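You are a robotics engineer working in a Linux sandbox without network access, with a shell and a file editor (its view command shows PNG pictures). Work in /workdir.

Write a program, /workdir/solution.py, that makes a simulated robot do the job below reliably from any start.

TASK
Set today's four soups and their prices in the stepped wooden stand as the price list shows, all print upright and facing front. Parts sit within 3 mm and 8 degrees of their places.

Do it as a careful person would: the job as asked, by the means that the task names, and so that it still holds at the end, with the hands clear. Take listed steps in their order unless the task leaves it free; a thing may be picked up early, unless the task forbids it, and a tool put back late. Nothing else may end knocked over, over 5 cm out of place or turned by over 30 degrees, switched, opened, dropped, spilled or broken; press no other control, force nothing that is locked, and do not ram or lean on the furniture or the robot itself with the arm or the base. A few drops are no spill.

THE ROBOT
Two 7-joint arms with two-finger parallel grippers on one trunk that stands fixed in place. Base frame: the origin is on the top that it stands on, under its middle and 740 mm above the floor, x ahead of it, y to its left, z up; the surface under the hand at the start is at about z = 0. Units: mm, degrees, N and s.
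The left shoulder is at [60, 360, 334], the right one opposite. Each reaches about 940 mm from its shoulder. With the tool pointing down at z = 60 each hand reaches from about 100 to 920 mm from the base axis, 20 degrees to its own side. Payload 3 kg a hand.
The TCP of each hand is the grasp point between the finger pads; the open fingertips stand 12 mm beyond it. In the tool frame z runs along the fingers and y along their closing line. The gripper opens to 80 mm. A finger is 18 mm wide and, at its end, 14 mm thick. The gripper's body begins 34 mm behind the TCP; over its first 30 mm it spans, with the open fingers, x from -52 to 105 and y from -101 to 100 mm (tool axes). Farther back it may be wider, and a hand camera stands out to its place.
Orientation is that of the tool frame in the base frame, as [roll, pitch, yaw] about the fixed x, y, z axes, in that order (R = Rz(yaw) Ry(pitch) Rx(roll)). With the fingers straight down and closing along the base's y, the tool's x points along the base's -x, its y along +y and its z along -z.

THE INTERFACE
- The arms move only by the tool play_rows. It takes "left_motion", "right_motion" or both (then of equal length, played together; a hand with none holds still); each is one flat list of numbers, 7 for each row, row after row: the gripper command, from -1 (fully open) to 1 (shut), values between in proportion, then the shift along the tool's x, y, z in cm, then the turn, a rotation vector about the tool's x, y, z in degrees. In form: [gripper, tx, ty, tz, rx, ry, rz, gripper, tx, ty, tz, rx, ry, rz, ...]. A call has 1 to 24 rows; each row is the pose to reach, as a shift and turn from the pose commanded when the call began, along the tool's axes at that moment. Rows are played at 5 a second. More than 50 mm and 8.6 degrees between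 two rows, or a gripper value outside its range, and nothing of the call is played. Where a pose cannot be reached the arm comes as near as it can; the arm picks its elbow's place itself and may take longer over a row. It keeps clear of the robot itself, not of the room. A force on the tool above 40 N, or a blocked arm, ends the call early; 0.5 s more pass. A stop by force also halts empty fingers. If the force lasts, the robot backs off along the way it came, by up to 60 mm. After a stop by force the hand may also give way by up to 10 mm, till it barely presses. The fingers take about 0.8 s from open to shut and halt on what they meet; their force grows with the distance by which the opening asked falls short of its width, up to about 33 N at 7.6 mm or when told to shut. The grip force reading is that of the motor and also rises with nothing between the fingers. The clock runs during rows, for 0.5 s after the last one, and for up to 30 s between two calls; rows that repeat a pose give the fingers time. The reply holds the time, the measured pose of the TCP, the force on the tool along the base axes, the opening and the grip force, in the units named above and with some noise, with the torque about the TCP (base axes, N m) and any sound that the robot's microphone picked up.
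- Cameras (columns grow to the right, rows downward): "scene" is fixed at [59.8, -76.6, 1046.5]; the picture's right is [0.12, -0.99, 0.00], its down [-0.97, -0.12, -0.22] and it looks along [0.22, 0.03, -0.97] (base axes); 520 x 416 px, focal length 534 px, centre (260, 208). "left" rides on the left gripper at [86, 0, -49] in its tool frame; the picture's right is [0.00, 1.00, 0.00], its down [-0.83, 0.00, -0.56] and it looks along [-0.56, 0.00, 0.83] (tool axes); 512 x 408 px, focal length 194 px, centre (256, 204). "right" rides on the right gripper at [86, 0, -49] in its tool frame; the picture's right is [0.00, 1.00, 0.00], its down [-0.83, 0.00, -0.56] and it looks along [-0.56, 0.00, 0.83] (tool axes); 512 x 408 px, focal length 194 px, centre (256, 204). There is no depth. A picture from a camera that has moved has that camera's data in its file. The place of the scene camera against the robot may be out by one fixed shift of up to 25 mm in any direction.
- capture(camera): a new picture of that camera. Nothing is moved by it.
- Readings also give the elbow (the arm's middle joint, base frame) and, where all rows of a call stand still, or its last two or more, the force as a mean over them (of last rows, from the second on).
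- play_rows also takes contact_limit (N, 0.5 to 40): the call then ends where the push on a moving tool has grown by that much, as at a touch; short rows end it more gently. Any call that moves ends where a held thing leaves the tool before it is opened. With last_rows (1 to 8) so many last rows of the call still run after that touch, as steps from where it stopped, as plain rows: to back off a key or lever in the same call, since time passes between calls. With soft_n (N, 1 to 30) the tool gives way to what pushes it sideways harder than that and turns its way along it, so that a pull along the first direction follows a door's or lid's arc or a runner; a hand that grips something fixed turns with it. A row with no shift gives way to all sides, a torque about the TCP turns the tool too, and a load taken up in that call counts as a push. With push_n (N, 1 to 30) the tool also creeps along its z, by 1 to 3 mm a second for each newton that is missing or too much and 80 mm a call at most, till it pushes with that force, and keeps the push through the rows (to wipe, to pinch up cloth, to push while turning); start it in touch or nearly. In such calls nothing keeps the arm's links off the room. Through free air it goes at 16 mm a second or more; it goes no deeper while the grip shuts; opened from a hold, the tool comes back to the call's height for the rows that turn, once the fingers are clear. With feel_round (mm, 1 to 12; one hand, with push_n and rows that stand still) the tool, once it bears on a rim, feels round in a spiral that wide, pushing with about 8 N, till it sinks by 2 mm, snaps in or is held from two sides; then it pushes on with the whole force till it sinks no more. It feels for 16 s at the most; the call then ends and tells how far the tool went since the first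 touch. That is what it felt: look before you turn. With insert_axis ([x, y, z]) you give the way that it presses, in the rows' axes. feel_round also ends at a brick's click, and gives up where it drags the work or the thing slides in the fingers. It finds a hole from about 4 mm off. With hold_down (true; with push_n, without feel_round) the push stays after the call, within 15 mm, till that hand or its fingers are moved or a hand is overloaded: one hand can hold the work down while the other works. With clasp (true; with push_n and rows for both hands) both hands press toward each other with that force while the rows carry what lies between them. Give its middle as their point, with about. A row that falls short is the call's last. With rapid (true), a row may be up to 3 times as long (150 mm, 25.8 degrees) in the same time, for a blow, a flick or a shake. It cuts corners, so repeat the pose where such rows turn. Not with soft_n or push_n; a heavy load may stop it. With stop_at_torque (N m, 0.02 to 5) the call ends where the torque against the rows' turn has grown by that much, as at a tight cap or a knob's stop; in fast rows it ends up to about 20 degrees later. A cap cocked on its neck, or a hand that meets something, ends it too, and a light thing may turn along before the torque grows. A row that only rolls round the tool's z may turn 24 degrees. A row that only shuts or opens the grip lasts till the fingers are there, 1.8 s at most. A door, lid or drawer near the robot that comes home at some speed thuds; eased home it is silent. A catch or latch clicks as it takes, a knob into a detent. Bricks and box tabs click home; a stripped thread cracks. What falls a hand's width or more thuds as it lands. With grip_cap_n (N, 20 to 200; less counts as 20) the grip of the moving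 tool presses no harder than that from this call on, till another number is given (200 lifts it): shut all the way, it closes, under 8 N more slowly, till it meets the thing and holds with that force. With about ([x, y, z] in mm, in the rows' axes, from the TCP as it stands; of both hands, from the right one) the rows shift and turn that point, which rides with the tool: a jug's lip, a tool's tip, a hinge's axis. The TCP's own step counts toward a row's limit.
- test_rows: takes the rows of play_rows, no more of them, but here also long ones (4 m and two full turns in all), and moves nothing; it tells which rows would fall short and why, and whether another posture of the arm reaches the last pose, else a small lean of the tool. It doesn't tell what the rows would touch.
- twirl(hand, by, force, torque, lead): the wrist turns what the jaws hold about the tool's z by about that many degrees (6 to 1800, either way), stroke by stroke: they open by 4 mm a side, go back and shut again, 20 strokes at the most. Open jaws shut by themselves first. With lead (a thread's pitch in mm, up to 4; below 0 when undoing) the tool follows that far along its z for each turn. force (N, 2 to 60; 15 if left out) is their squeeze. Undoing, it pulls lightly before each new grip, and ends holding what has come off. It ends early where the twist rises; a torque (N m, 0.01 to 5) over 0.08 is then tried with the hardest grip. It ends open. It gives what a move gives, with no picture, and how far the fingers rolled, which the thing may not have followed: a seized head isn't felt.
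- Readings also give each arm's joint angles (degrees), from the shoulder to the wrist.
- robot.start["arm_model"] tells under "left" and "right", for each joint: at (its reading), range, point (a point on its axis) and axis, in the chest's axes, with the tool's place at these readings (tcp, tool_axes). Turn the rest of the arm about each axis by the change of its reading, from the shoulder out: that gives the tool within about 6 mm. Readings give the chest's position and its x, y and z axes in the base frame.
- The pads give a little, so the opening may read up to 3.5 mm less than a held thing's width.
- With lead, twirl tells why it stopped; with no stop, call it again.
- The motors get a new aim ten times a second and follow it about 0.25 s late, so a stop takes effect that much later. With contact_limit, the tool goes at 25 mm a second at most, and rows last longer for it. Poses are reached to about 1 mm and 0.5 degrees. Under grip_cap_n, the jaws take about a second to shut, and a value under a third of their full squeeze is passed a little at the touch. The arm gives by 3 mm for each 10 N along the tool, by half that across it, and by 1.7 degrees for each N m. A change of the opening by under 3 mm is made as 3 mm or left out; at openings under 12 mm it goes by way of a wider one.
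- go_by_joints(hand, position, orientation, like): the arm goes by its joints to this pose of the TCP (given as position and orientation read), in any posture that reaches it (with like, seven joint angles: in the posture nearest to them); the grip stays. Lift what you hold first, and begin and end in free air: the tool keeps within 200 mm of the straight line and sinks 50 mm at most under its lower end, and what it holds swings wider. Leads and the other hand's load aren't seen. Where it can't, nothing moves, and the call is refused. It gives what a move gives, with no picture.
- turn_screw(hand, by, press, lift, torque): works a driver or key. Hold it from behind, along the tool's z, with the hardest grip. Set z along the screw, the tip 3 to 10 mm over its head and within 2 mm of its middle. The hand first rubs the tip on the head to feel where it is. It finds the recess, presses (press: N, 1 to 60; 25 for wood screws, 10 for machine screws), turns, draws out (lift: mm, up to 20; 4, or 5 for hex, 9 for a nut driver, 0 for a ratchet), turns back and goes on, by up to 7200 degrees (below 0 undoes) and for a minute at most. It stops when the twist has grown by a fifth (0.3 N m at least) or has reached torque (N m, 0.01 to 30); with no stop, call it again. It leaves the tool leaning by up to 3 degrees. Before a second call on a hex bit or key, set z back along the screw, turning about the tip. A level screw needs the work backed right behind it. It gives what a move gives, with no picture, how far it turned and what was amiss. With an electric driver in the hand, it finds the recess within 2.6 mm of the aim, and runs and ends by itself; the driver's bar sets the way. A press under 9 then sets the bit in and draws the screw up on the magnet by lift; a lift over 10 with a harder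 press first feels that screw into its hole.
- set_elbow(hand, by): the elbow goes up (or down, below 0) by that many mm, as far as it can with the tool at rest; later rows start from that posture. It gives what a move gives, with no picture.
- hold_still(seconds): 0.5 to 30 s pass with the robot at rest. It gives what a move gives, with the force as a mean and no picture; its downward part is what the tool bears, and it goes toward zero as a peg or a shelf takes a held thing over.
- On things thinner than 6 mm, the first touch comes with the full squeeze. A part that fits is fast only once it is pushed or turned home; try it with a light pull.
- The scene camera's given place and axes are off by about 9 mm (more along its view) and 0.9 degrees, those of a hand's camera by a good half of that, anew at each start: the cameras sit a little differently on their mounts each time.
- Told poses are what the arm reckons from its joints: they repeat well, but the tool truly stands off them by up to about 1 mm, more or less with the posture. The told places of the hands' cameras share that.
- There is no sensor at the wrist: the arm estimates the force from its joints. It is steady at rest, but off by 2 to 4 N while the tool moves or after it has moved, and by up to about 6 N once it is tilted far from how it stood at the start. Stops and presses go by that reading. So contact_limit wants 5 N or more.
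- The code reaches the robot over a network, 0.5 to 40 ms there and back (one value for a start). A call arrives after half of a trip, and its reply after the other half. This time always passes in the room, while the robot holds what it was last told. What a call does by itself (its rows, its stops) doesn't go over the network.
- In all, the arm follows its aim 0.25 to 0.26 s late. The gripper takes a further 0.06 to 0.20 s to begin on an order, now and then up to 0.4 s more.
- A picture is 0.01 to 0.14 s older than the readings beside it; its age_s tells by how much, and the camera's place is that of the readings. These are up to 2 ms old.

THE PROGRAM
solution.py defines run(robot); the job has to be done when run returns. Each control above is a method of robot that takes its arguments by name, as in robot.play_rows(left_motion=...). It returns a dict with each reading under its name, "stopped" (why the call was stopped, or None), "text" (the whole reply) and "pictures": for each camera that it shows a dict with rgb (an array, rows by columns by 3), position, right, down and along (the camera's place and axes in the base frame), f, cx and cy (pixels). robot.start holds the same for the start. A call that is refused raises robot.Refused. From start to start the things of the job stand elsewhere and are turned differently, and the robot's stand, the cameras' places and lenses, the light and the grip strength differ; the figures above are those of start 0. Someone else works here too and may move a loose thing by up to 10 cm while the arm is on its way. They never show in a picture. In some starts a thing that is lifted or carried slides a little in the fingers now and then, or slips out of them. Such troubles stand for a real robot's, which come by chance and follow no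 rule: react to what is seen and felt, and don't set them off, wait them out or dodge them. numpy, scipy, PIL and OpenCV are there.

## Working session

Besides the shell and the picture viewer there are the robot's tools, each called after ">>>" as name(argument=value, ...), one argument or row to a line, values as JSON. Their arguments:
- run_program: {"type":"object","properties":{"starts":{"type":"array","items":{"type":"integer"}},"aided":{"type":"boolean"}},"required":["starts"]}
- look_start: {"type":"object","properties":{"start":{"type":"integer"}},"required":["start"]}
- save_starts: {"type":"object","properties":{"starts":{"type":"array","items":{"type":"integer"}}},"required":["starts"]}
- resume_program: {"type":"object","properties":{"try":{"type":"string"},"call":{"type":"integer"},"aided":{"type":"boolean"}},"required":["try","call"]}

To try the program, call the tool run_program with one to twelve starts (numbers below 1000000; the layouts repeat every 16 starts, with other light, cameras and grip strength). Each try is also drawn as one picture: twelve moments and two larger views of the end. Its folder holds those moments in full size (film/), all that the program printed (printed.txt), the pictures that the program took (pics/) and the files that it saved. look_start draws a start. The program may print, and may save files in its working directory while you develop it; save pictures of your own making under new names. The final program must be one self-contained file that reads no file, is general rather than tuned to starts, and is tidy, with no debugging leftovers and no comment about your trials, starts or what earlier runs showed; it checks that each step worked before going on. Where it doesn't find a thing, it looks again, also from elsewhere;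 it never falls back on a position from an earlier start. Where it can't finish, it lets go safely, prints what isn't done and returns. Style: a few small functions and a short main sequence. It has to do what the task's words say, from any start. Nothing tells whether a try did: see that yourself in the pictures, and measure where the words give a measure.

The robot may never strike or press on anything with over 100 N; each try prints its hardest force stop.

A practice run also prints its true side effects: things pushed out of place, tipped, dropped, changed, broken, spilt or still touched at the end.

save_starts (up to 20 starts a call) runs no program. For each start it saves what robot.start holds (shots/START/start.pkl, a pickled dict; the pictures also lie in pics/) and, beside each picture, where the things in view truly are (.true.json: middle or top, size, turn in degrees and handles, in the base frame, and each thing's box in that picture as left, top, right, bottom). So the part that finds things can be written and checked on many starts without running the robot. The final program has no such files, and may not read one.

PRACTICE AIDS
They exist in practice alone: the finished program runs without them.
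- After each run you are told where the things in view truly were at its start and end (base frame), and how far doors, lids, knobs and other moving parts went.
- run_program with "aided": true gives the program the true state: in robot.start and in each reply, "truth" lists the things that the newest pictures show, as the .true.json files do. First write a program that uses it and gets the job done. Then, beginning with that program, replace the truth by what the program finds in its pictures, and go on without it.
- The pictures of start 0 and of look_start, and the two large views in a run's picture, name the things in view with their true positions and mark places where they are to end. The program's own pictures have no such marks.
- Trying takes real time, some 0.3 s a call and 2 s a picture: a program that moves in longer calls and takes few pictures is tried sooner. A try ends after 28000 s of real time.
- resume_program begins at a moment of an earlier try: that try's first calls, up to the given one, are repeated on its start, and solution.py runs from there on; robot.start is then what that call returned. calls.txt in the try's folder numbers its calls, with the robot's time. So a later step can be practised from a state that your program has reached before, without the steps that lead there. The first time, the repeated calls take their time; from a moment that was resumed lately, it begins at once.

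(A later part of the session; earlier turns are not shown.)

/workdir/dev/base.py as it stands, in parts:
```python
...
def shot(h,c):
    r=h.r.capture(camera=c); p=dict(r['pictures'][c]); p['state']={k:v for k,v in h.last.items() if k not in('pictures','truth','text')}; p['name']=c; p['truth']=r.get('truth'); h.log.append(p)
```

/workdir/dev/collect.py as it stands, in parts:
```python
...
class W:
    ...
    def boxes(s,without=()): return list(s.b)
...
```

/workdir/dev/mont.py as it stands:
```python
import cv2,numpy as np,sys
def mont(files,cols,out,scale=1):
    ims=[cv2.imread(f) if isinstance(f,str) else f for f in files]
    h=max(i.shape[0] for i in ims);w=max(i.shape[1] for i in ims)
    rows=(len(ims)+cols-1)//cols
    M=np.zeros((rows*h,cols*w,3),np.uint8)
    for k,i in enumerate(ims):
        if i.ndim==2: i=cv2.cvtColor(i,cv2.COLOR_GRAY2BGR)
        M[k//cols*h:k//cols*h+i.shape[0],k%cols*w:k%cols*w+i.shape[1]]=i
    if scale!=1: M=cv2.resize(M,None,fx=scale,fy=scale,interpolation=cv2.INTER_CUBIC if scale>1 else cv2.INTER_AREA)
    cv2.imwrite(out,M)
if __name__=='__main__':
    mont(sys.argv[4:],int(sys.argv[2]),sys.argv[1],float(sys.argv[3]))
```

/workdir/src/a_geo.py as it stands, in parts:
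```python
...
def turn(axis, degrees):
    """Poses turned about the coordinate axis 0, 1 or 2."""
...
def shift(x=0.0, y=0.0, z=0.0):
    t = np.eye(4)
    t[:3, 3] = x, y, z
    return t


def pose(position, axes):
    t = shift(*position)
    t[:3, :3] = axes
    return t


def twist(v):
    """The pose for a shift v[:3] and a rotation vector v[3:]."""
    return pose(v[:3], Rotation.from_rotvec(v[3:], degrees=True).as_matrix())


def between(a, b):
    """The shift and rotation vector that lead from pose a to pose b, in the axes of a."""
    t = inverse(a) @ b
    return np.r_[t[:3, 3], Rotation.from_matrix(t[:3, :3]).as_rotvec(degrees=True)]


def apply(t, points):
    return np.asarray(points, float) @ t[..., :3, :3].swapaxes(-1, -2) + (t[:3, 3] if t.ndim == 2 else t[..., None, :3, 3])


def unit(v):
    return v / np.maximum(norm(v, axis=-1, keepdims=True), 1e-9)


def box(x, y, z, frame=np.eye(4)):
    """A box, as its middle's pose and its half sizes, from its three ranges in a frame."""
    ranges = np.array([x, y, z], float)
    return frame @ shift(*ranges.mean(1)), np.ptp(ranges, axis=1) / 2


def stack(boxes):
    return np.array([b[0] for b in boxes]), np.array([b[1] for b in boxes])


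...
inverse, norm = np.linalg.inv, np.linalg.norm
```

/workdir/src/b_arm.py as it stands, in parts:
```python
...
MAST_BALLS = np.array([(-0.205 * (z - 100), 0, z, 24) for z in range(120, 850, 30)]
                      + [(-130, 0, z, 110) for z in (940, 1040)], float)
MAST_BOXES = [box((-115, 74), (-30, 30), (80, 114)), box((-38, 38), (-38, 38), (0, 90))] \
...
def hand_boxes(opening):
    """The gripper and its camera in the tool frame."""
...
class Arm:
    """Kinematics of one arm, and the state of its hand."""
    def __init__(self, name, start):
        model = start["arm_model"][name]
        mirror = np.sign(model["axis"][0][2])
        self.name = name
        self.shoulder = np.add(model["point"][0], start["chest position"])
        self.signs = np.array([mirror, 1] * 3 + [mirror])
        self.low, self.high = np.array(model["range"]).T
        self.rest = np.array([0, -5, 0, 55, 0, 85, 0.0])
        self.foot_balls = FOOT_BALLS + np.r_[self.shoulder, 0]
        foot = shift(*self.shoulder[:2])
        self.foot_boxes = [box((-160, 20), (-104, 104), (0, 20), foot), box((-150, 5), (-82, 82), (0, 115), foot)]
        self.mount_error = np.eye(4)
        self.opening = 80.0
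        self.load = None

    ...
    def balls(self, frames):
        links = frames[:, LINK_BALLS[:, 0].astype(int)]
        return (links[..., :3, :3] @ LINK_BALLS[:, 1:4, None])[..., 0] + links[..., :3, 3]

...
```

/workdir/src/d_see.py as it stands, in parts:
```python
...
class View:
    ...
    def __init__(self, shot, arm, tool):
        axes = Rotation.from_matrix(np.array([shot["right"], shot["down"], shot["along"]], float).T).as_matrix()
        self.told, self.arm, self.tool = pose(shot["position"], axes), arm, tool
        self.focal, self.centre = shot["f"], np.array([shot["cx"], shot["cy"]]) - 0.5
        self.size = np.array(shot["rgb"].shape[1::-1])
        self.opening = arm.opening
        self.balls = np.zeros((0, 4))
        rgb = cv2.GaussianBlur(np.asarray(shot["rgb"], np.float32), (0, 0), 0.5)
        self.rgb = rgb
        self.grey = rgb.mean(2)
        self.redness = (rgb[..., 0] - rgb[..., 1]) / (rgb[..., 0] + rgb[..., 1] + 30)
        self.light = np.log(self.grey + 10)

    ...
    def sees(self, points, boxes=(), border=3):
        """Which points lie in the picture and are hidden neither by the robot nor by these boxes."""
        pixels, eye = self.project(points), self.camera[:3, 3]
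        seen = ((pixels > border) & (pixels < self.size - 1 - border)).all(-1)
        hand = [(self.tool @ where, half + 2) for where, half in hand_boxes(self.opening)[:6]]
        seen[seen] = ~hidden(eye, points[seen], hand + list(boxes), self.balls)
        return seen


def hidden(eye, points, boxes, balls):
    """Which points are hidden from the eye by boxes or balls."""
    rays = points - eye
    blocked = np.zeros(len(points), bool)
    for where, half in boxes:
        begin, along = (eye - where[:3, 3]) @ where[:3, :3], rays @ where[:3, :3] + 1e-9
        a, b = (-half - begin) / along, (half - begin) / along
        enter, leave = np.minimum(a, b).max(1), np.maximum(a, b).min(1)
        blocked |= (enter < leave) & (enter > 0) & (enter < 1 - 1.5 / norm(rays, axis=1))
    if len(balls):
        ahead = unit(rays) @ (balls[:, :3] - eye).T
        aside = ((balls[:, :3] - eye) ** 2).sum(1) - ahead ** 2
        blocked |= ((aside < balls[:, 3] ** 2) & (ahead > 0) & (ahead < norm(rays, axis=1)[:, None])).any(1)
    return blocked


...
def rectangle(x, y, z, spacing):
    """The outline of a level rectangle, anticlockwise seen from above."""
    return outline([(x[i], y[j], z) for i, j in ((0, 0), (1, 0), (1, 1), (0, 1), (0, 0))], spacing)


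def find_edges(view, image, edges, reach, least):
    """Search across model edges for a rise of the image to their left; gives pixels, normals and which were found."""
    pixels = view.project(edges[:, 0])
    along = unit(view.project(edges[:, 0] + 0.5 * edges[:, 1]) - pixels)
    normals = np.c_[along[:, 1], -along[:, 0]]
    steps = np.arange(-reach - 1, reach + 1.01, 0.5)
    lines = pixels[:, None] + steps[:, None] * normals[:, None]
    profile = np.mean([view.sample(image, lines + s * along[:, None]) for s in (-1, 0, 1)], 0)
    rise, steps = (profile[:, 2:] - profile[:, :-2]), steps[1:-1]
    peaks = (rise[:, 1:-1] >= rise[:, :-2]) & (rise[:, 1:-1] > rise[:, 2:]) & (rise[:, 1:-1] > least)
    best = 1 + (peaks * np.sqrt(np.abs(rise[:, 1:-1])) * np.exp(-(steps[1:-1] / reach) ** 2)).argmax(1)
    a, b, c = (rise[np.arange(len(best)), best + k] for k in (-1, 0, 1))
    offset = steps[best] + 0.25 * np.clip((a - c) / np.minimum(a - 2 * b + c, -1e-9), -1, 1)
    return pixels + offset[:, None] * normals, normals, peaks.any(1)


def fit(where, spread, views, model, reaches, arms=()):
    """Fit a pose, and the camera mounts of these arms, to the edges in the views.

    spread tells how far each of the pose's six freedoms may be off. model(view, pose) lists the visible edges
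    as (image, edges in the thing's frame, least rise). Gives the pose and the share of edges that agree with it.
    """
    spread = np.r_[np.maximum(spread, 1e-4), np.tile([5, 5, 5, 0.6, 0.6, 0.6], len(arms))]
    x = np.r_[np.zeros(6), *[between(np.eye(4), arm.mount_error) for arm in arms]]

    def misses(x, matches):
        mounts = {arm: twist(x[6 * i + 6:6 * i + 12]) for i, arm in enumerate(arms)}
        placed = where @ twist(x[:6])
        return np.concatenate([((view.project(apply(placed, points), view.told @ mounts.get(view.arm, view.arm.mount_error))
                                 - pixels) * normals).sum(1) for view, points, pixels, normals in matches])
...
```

```bash
cd /workdir && mkdir -p old && cp src/*.py old/ && rm src/c_rig.py src/d_see.py src/e_stand.py && cat > src/c_see.py <<'EOF'


# ------------------------------------------------------------------ seeing

TABLE_GREEN = 0.085  # the table's greenness once the colour cast is taken out
CELL, CHART_CORNER, CHART_SIZE = 2.0, np.array([-100.0, -800]), (450, 800)
CELLS = np.stack(np.meshgrid(*map(np.arange, CHART_SIZE)), -1) * CELL + CHART_CORNER


def greenness(red, green):
    return (green - red) / (green + red + 30)


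def red_gain(red, green):
    """The factor on red that takes the colour cast out of a picture that mostly shows the table."""
    hue = greenness(red, green)
    table = np.abs(hue - np.percentile(hue[(hue > 0.04) & (hue < 0.16)], 70)) < 0.02
    red, green = np.median(red[table]), np.median(green[table])
    return float((green - TABLE_GREEN * (green + 30)) / (red * (1 + TABLE_GREEN)))


def blur(image, sigma):
    return cv2.GaussianBlur(np.asarray(image, np.float32), (0, 0), sigma)


class View:
    """A picture of a hand camera; balls are the parts of the robot that may stand in it."""

    def __init__(self, shot, arm, tool, balls):
        axes = Rotation.from_matrix(np.array([shot["right"], shot["down"], shot["along"]], float).T).as_matrix()
        self.told, self.arm, self.balls = pose(shot["position"], axes), arm, balls
        self.hand = [(tool @ where, half + 2) for where, half in hand_boxes(arm.opening)[:6]]
        self.focal, self.centre = shot["f"], np.array([shot["cx"], shot["cy"]]) - 0.5
        self.size = np.array(shot["rgb"].shape[1::-1])
        red, green, blue = cv2.split(blur(shot["rgb"], 0.5))
        arm.red_gain = arm.red_gain or red_gain(red, green)
        self.green = greenness(red * arm.red_gain, green) / TABLE_GREEN
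        self.grey = (red + green + blue) / 3
        self.grey /= self.grey.mean()
        plain = np.abs(self.green - 1.1) < 0.4
        shade = self.grey * (blur(plain, 9) + 1e-3) / (blur(self.grey * plain, 9) + 1e-3)
        self.table = np.clip(np.min([self.green, 2.6 - self.green, 1.5 * shade - 0.3], 0), 0, 1)

    @property
    def camera(self):
        return self.told @ self.arm.mount_error

    def project(self, points, camera=None):
        local = apply(inverse(self.camera if camera is None else camera), points)
        return self.centre + self.focal * local[..., :2] / np.maximum(local[..., 2:], 1e-3)

    def sample(self, image, pixels):
        return ndimage.map_coordinates(image, [pixels[..., 1], pixels[..., 0]], order=1, mode="nearest")

    def sees(self, points, boxes=()):
        """Which points lie in the picture and are hidden neither by the robot nor by these boxes."""
        pixels = self.project(points)
        seen = ((pixels > 3) & (pixels < self.size - 4)).all(-1)
        seen[seen] = ~hidden(self.camera[:3, 3], points[seen], self.hand + list(boxes), self.balls)
        return seen

    def flattened(self, image, plane, corner, step, size):
        """An image as it appears on the x-y plane of a pose, in a grid from a corner on."""
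        lens = np.array([[self.focal, 0, self.centre[0]], [0, self.focal, self.centre[1]], [0, 0, 1]])
        grid = np.array([[step, 0, corner[0]], [0, step, corner[1]], [0, 0, 0], [0, 0, 1]])
        return cv2.warpPerspective(image, lens @ (inverse(self.camera) @ plane)[:3] @ grid, size,
                                   flags=cv2.INTER_LINEAR | cv2.WARP_INVERSE_MAP)

    def chart(self, image, height):
        return self.flattened(np.float32(image), shift(z=height), CHART_CORNER, CELL, CHART_SIZE)

    def patch(self, face, half):
        """The grey picture of a rectangle, at two pixels a millimetre."""
        return self.flattened(self.grey, face, 0.25 - np.array(half), 0.5, (int(4 * half[0]), int(4 * half[1])))


def hidden(eye, points, boxes, balls=()):
    """Which points are hidden from the eye by boxes or balls."""
    rays, (poses, halves) = points - eye, stack(boxes)
    begin, along = (eye - poses[:, None, :3, 3]) @ poses[:, :3, :3], rays @ poses[:, :3, :3] + 1e-9
    a, b = (-halves[:, None] - begin) / along, (halves[:, None] - begin) / along
    enter, leave = np.minimum(a, b).max(2), np.maximum(a, b).min(2)
    blocked = ((enter < leave) & (enter > 0) & (enter < 1 - 1.5 / norm(rays, axis=1))).any(0)
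    if len(balls):
        ahead = unit(rays) @ (balls[:, :3] - eye).T
        aside = ((balls[:, :3] - eye) ** 2).sum(1) - ahead ** 2
        blocked |= ((aside < balls[:, 3] ** 2) & (ahead > 0) & (ahead < norm(rays, axis=1)[:, None])).any(1)
    return blocked


def find_rectangles(chart, half, yaw_step, least):
    """Yields the level poses at which a rectangle is filled in a chart while its rim is not, best first."""
    reach = int((norm(half) + 8) / CELL)
    spots = (np.stack(np.meshgrid(*[np.arange(-reach, reach + 1)] * 2), -1) * CELL)
    scores, yaws = np.zeros(chart.shape, np.float32), np.zeros(chart.shape)
    for yaw in np.arange(0, 180, yaw_step):
        out = (np.abs(spots @ turn(2, yaw)[:2, :2]) - half).max(-1)
        inside, rim = out < -1, (out > 1.5) & (out < 8)
        score = cv2.filter2D(chart, -1, inside / inside.sum() - rim / rim.sum(), borderType=cv2.BORDER_CONSTANT)
        yaws[score > scores], scores = yaw, np.maximum(score, scores)
    while scores.max() > least:
        best = np.unravel_index(scores.argmax(), scores.shape)
        found = shift(*CELLS[best]) @ turn(2, yaws[best])
        yield found, scores[best]
        scores[covered([(found, np.array(half))], 7)] = 0


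def covered(boxes, margin):
    """The cells of a chart under these boxes."""
    mask = np.zeros(CHART_SIZE[::-1], np.uint8)
    for where, half in boxes:
        half = np.r_[half + margin, 0][:3]
        corners = apply(where, half * list(itertools.product((-1, 1), repeat=3)))[:, :2]
        cv2.fillConvexPoly(mask, cv2.convexHull(np.int32((corners - CHART_CORNER) / CELL + 0.5)), 1)
    return mask > 0


def outline(corners, spacing, inset=2.0):
    """Points along a line of corners, each with its direction: shape (n, 2, 3)."""
    corners, out = np.array(corners, float), []
    for a, b in zip(corners[:-1], corners[1:]):
        length = norm(b - a)
        out += [(a + unit(b - a) * s, unit(b - a)) for s in np.linspace(inset, length - inset, 1 + int(length / spacing))]
    return np.array(out)


def rectangle(x, y, z, spacing):
    """The outline of a level rectangle, anticlockwise seen from above."""
    return outline([(x[i], y[j], z) for i, j in ((0, 0), (1, 0), (1, 1), (0, 1), (0, 0))], spacing)


def find_edges(view, image, edges, reach, least):
    """Search across model edges for a rise of the image to their left; gives pixels, normals and which were found."""
    pixels = view.project(edges[:, 0])
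    along = unit(view.project(edges[:, 0] + 0.5 * edges[:, 1]) - pixels)
    normals = np.c_[along[:, 1], -along[:, 0]]
    steps = np.arange(-reach - 1, reach + 1.01, 0.5)
    lines = pixels[:, None] + steps[:, None] * normals[:, None]
    profile = np.mean([view.sample(image, lines + s * along[:, None]) for s in (-1, 0, 1)], 0)
    rise, steps = (profile[:, 2:] - profile[:, :-2]), steps[1:-1]
    peaks = (rise[:, 1:-1] >= rise[:, :-2]) & (rise[:, 1:-1] > rise[:, 2:]) & (rise[:, 1:-1] > least)
    best = 1 + (peaks * np.sqrt(np.abs(rise[:, 1:-1])) * np.exp(-(steps[1:-1] / reach) ** 2)).argmax(1)
    a, b, c = (rise[np.arange(len(best)), best + k] for k in (-1, 0, 1))
    offset = steps[best] + 0.25 * np.clip((a - c) / np.minimum(a - 2 * b + c, -1e-9), -1, 1)
    return pixels + offset[:, None] * normals, normals, peaks.any(1)


def fit(where, spread, views, model, reaches, arms=()):
    """Fit a pose, and the camera mounts of these arms, to the edges in the views.

    spread tells how far each of the pose's six freedoms may be off. model(view, pose) lists the visible edges
    as (image, edges in the thing's frame, least rise). Gives the pose and the share of edges that agree with it.
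    """
    spread = np.r_[np.maximum(spread, 1e-4), np.tile([5, 5, 5, 0.6, 0.6, 0.6], len(arms))]
    x = np.r_[np.zeros(6), *[between(np.eye(4), arm.mount_error) for arm in arms]]

    def misses(x, matches):
        mounts = {arm: twist(x[6 * i + 6:6 * i + 12]) for i, arm in enumerate(arms)}
        placed = where @ twist(x[:6])
        return np.concatenate([((view.project(apply(placed, points), view.told @ mounts.get(view.arm, view.arm.mount_error))
                                 - pixels) * normals).sum(1) for view, points, pixels, normals in matches])

    for reach in reaches:
        placed, matches, count = where @ twist(x[:6]), [], 0
        for view in views:
            for image, edges, least in model(view, placed):
                if len(edges):
                    moved = np.stack([apply(placed, edges[:, 0]), edges[:, 1] @ placed[:3, :3].T], 1)
                    pixels, normals, found = find_edges(view, image, moved, reach, least)
                    matches.append((view, edges[found, 0], pixels[found], normals[found]))
                    count += len(edges)
        if sum(len(match[1]) for match in matches) < 6:
            return placed, 0.0
        miss = misses(x, matches)
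        slopes = np.array([(misses(x + 0.01 * e, matches) - miss) / 0.01 for e in np.eye(len(x))]).T
        step = np.zeros(len(x))
        for scale in np.geomspace(reach, max(reach / 5, 0.4), 6):
            weights = 1 / (1 + ((miss + slopes @ step) / scale) ** 2) ** 2
            step = -np.linalg.solve(slopes.T * weights @ slopes + np.diag(spread ** -2),
                                    slopes.T * weights @ miss + x / spread ** 2)
        x += step
        for i, arm in enumerate(arms):
            arm.mount_error = twist(x[6 * i + 6:6 * i + 12])
    return where @ twist(x[:6]), (np.abs(miss + slopes @ step) < 1).sum() / count
EOF
cat > src/d_stand.py <<'EOF'


# ------------------------------------------------------------------ the stand and the price list

BLOCK, BAR = np.array([12.0, 8, 18]), np.array([62.5, 8, 18])  # half sizes
STAND_HALF, POCKET_DEPTH = np.array([151.0, 100]), 10.0
STEP_FRONTS, STEP_TOPS = np.array([-100.0, -50, 0, 50]), np.array([22.0, 42, 62, 82])
POCKET_X, POCKET_Y = (-78.6, 25.0, 55.0, 97.9, 127.9), STEP_FRONTS + 17.1
STEP_EDGES = np.concatenate([rectangle((-151.5, 151.5), (y - 0.4, y + 50.4), z, 8) for y, z in zip(STEP_FRONTS, STEP_TOPS)])
POCKET_EDGES = np.concatenate([rectangle((x - half, x + half), (y + 8.75, y - 8.75), z, 7)
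                               for y, z in zip(POCKET_Y, STEP_TOPS) for x, half in zip(POCKET_X, [63] + [12.5] * 4)])
LIST_LEAN = 60.0  # the list's frame lies in its plane, at the table, with y up the sheet
LINE_Y, FIELD_X = (55.6, 106.7, 157.8, 209.0), (-103.7, 32.7, 71.8, 128.6, 168.0)
LINE_EDGES = np.concatenate([rectangle((-198.5, 198.5), (y - 24, y + 24), 0, 12) for y in LINE_Y])
HEADING_EDGES = rectangle((-198.5, 198.5), (257, 300), 0, 12)


def stand_boxes(stand):
    return [box((-STAND_HALF[0], STAND_HALF[0]), (y, STAND_HALF[1]), (0, z), stand) for y, z in zip(STEP_FRONTS, STEP_TOPS)]


def stand_model(things=(), pockets=True):
    """The stand's edges for fit(): its outline against the table and the pockets' rims."""
    def model(view, stand):
        steps, eye = stand_boxes(stand), view.camera[:3, 3]
        screens = steps + list(things) + MAST_BOXES
        beside = apply(stand, STEP_EDGES[:, 0] + 3 * np.cross(STEP_EDGES[:, 1], [0, 0, 1]))
        behind = eye + (beside - eye) * eye[2] / (eye[2] - beside[:, 2:])
        free = view.sees(apply(stand, STEP_EDGES[:, 0]), screens) & ~hidden(eye, behind, steps)
        rims = view.sees(apply(stand, POCKET_EDGES[:, 0]), screens) & pockets
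        return [(-view.green, STEP_EDGES[free], 0.25), (view.grey, POCKET_EDGES[rims], 0.03)]
    return model


def find_stand(views, bare):
    """The pose of the stand, from where the views show wood and never the bare table."""
    wood = sum(view.chart(view.green < -1, 20) for view in views)
    wood /= sum(view.chart(view.grey > 0, 20) for view in views) + 1e-3
    for rough, _ in find_rectangles(np.minimum(2 * wood, 1 - bare), STAND_HALF, 4, 0.3):
        fits = [fit(rough @ turn(2, flip), [20, 20, 0, 0, 0, 5], views, stand_model(pockets=False), [10, 7, 5, 3])[0]
                for flip in (0, 180)]
        return max((fit(where, [5, 5, 0, 0, 0, 2], views, stand_model(), [3, 2]) for where in fits), key=lambda f: f[1])[0]


def list_model(view, board):
    """The list's edges for fit(): those of its orange lines and of its green heading."""
    return [(image, edges[view.sees(apply(board, edges[:, 0]))], 0.3)
            for image, edges in ((-view.green, LINE_EDGES), (view.green, HEADING_EDGES))]


def find_list(views):
    """The pose of the price list, from its green heading and its orange lines."""
    places = np.array([shift(x, y) for x in range(380, 640, 10) for y in range(-350, 350, 14)])
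    boards = (places[:, None] @ turn(2, np.arange(-110, -69, 5)) @ turn(0, LIST_LEAN)).reshape(-1, 4, 4)
    scores = 0
    for view in views:
        for mask, edges in ((view.green > 2.6, HEADING_EDGES[::4]), (view.green < -1.5, LINE_EDGES[::11])):
            inside = apply(boards, edges[:, 0] + 6 * np.cross([0, 0, 1], edges[:, 1]))
            scores += view.sample(blur(mask, 2), view.project(inside)).mean(1)
    board, share = fit(boards[scores.argmax()], [20, 10, 20, 2, 5, 3], views, list_model, [8, 5, 3, 2])
    return board if share > 0.4 else None
EOF
sed -i 's/        self.mount_error = np.eye(4)/        self.mount_error, self.red_gain = np.eye(4), None/' src/b_arm.py
cat > dev/ld.py <<'EOF'
import sys,glob,pickle,time; sys.path.insert(0,'/workdir/dev')
import numpy as np,cv2
from mont import mont
np.set_printoptions(suppress=True,precision=2,linewidth=170)
def load_src():
    import types
    m=types.ModuleType('m'); 
    for f in sorted(glob.glob('/workdir/src/*.py')): exec(compile(open(f).read(),f,'exec'),m.__dict__)
    return m
m=load_src(); globals().update({k:v for k,v in m.__dict__.items() if not k.startswith('__')})
def data(path):
    d=pickle.load(open(path,'rb')); arms={h:Arm(h,d['start']) for h in('left','right')}; V=[]
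    for s in d['log']:
        if s['name']!='scene':
            b=np.r_[MAST_BALLS,arms['left'].foot_balls,arms['right'].foot_balls]
            v=View(s,arms[s['name']],s['tool'],b); v.tag=s['tag']; v.raw=s['rgb']; V.append(v)
    return d,arms,V
def tpose(t): return shift(*t['centre'])@turn(2,t['yaw'])
def xyy(T): return np.r_[T[:3,3],np.degrees(np.arctan2(T[1,0],T[0,0]))]
def rectv(v,T,w,h,s,img=None):
    a,b=np.meshgrid((np.arange(int(w*s))+.5)/s-w/2,h/2-(np.arange(int(h*s))+.5)/s)
    p=v.project(apply(T,np.stack([a,b,0*a],-1))).astype(np.float32)
    return cv2.remap(v.raw[...,::-1].copy() if img is None else img,p[...,0],p[...,1],cv2.INTER_CUBIC)
def cached(s):
    d,arms,V=data(f'/workdir/runs/006_start{s}/log.pkl'); T,me=pickle.load(open('/workdir/dev/cal.pkl','rb'))[s]
    for h in arms: arms[h].mount_error=me[h]
    return d,arms,V,T
EOF
cd dev; cat > t11.py <<'EOF'
from ld import *
ims=[]
for s in range(16,24):
    d,arms,V=data(f'/workdir/runs/006_start{s}/log.pkl'); O=[v for v in V if v.tag=='over']; t0=time.time()
    bare=np.max([v.chart(v.table,z) for v in O for z in (3,13)],0)
    T=find_stand(O,bare); t1=time.time(); B=find_list(O); t2=time.time()
    S=[v for v in V if v.tag in('stand','over')]
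    T2,_=fit(T,[20,20,0,0,0,5],S,stand_model(pockets=False),[12,8,5,3],list(arms.values()))
    T2,sh=fit(T2,[20,20,0,0,0,5],S,stand_model(),[2,2,2],list(arms.values()))
    L=[v for v in V if v.tag=='list']
    B2,sb=fit(B,[20,10,20,2,5,3],L,list_model,[8,5,3,2])
    print(s,xyy(T),xyy(T2),round(sh,2),d['truth'][0]['centre'],d['truth'][0]['yaw'],'list',xyy(B),xyy(B2),np.degrees(np.arccos(B2[2,2])).round(1),round(sb,2),round(t1-t0,1),round(t2-t1,1))
    ims.append(rectv(L[0],B2@shift(y=160),430,320,0.9))
mont(ims,4,'a.png')
EOF
python t11.py
```

```text
16 [ 238.64   -8.53    0.   -176.6 ] [ 237.51   -7.08   -0.   -177.17] 0.93 [237.0, -7.0, 44.0] -177.0 list [536.07 -62.62   1.87 -89.3 ] [534.44 -65.13  -0.77 -89.94] 59.8 0.95 0.9 0.3Traceback (most recent call last):
  File "/workdir/dev/t11.py", line 11, in <module>
    B2,sb=fit(B,[20,10,20,2,5,3],L,list_model,[8,5,3,2])
          ~~~^^^^^^^^^^^^^^^^^^^^^^^^^^^^^^^^^^^^^^^^^^^
  File "/workdir/src/c_see.py", line 164, in fit
    placed, matches, count = where @ twist(x[:6]), [], 0
                             ~~~~~~^~~~~~~~~~~~~~
ValueError: matmul: Input operand 0 does not have enough dimensions (has 0, gufunc core with signature (n?,k),(k,m?)->(n?,m?) requires 1)
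```

View /workdir/dev/a.png

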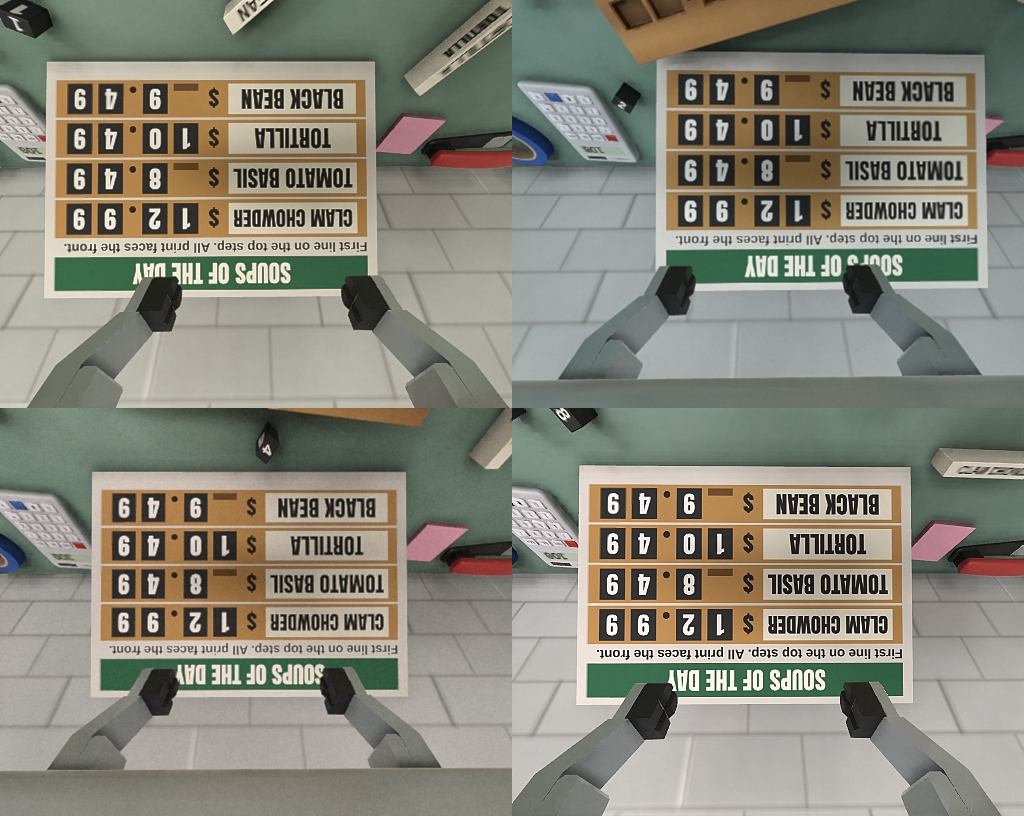

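```bash
cd /workdir && python - <<'EOF'
s=open('src/d_stand.py').read()
s=s.replace('''    board, share = fit(boards[scores.argmax()], [20, 10, 20, 2, 5, 3], views, list_model, [8, 5, 3, 2])
    return board if share > 0.4 else None
''','''    print(scores.max())
    return boards[scores.argmax()]
''')
open('src/d_stand.py','w').write(s)
EOF
cd dev; python t11.py
```

```text
1.2903776
16 [ 238.64   -8.53    0.   -176.6 ] [ 237.51   -7.08   -0.   -177.17] 0.93 [237.0, -7.0, 44.0] -177.0 list [540. -70.   0. -90.] [534.43 -65.13  -0.76 -89.94] 59.8 0.95 1.0 0.3
2.0251684
17 [371.16 -94.21  -0.   -76.5 ] [375.42 -98.64   0.   -77.  ] 0.91 [376.0, -99.0, 44.0] -77.0 list [ 390. -154.    0.  -70.] [ 392.62 -151.59   -1.51  -69.51] 60.8 0.03 1.1 0.2
1.8844945
18 [359.9  -41.61   0.   -90.7 ] [357.37 -41.84  -0.   -90.95] 0.91 [358.0, -42.0, 44.0] -91.0 list [ 380. -112.    0.  -75.] [ 378.77 -112.15    2.93  -75.56] 60.4 0.07 1.0 0.2
1.3142195
19 [357.65 136.79   0.   -94.71] [358.38 139.72  -0.   -95.06] 0.91 [359.0, 139.0, 44.0] -95.0 list [ 380.  224.    0. -110.] [ 382.    223.2     0.97 -110.14] 60.1 0.05 1.0 0.2
0.9957081
20 [319.14 -61.58  -0.    85.52] [318.81 -63.68  -0.    85.85] 0.97 [318.0, -64.0, 44.0] 86.0 list [ 390. -210.    0.  -70.] [ 388.12 -210.58    0.22  -72.04] 59.9 0.04 0.9 0.2
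2.1789067
21 [276.13 -45.93  -0.    -2.22] [279.03 -43.33  -0.    -2.09] 0.96 [279.0, -43.0, 44.0] -2.0 list [540. -70.   0. -90.] [534.14 -64.81  -0.92 -89.97] 59.6 0.96 1.1 0.2
0.88586515
22 [339.79 202.57  -0.   -90.27] [336.35 201.32  -0.   -90.43] 0.9 [337.0, 202.0, 44.0] -90.0 list [ 380.  294.    0. -110.] [ 373.25  296.34    5.34 -110.36] 58.0 0.07 1.2 0.2
0.67532676
23 [335.5  108.77   0.    88.24] [331.1  107.83  -0.    88.66] 0.96 [331.0, 109.0, 44.0] 89.0 list [530. 154.   0. -90.] [524.19 169.38  -1.27 -90.92] 59.7 0.7 0.8 0.2
```

View /workdir/dev/a.png

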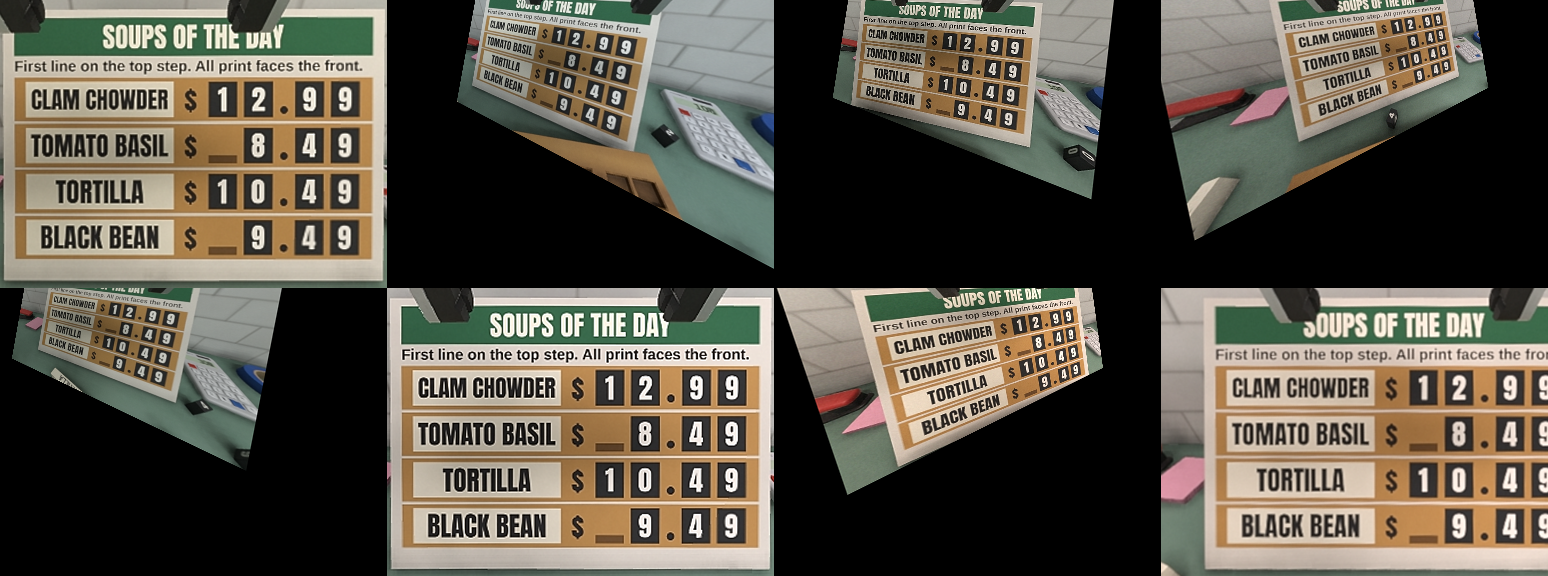

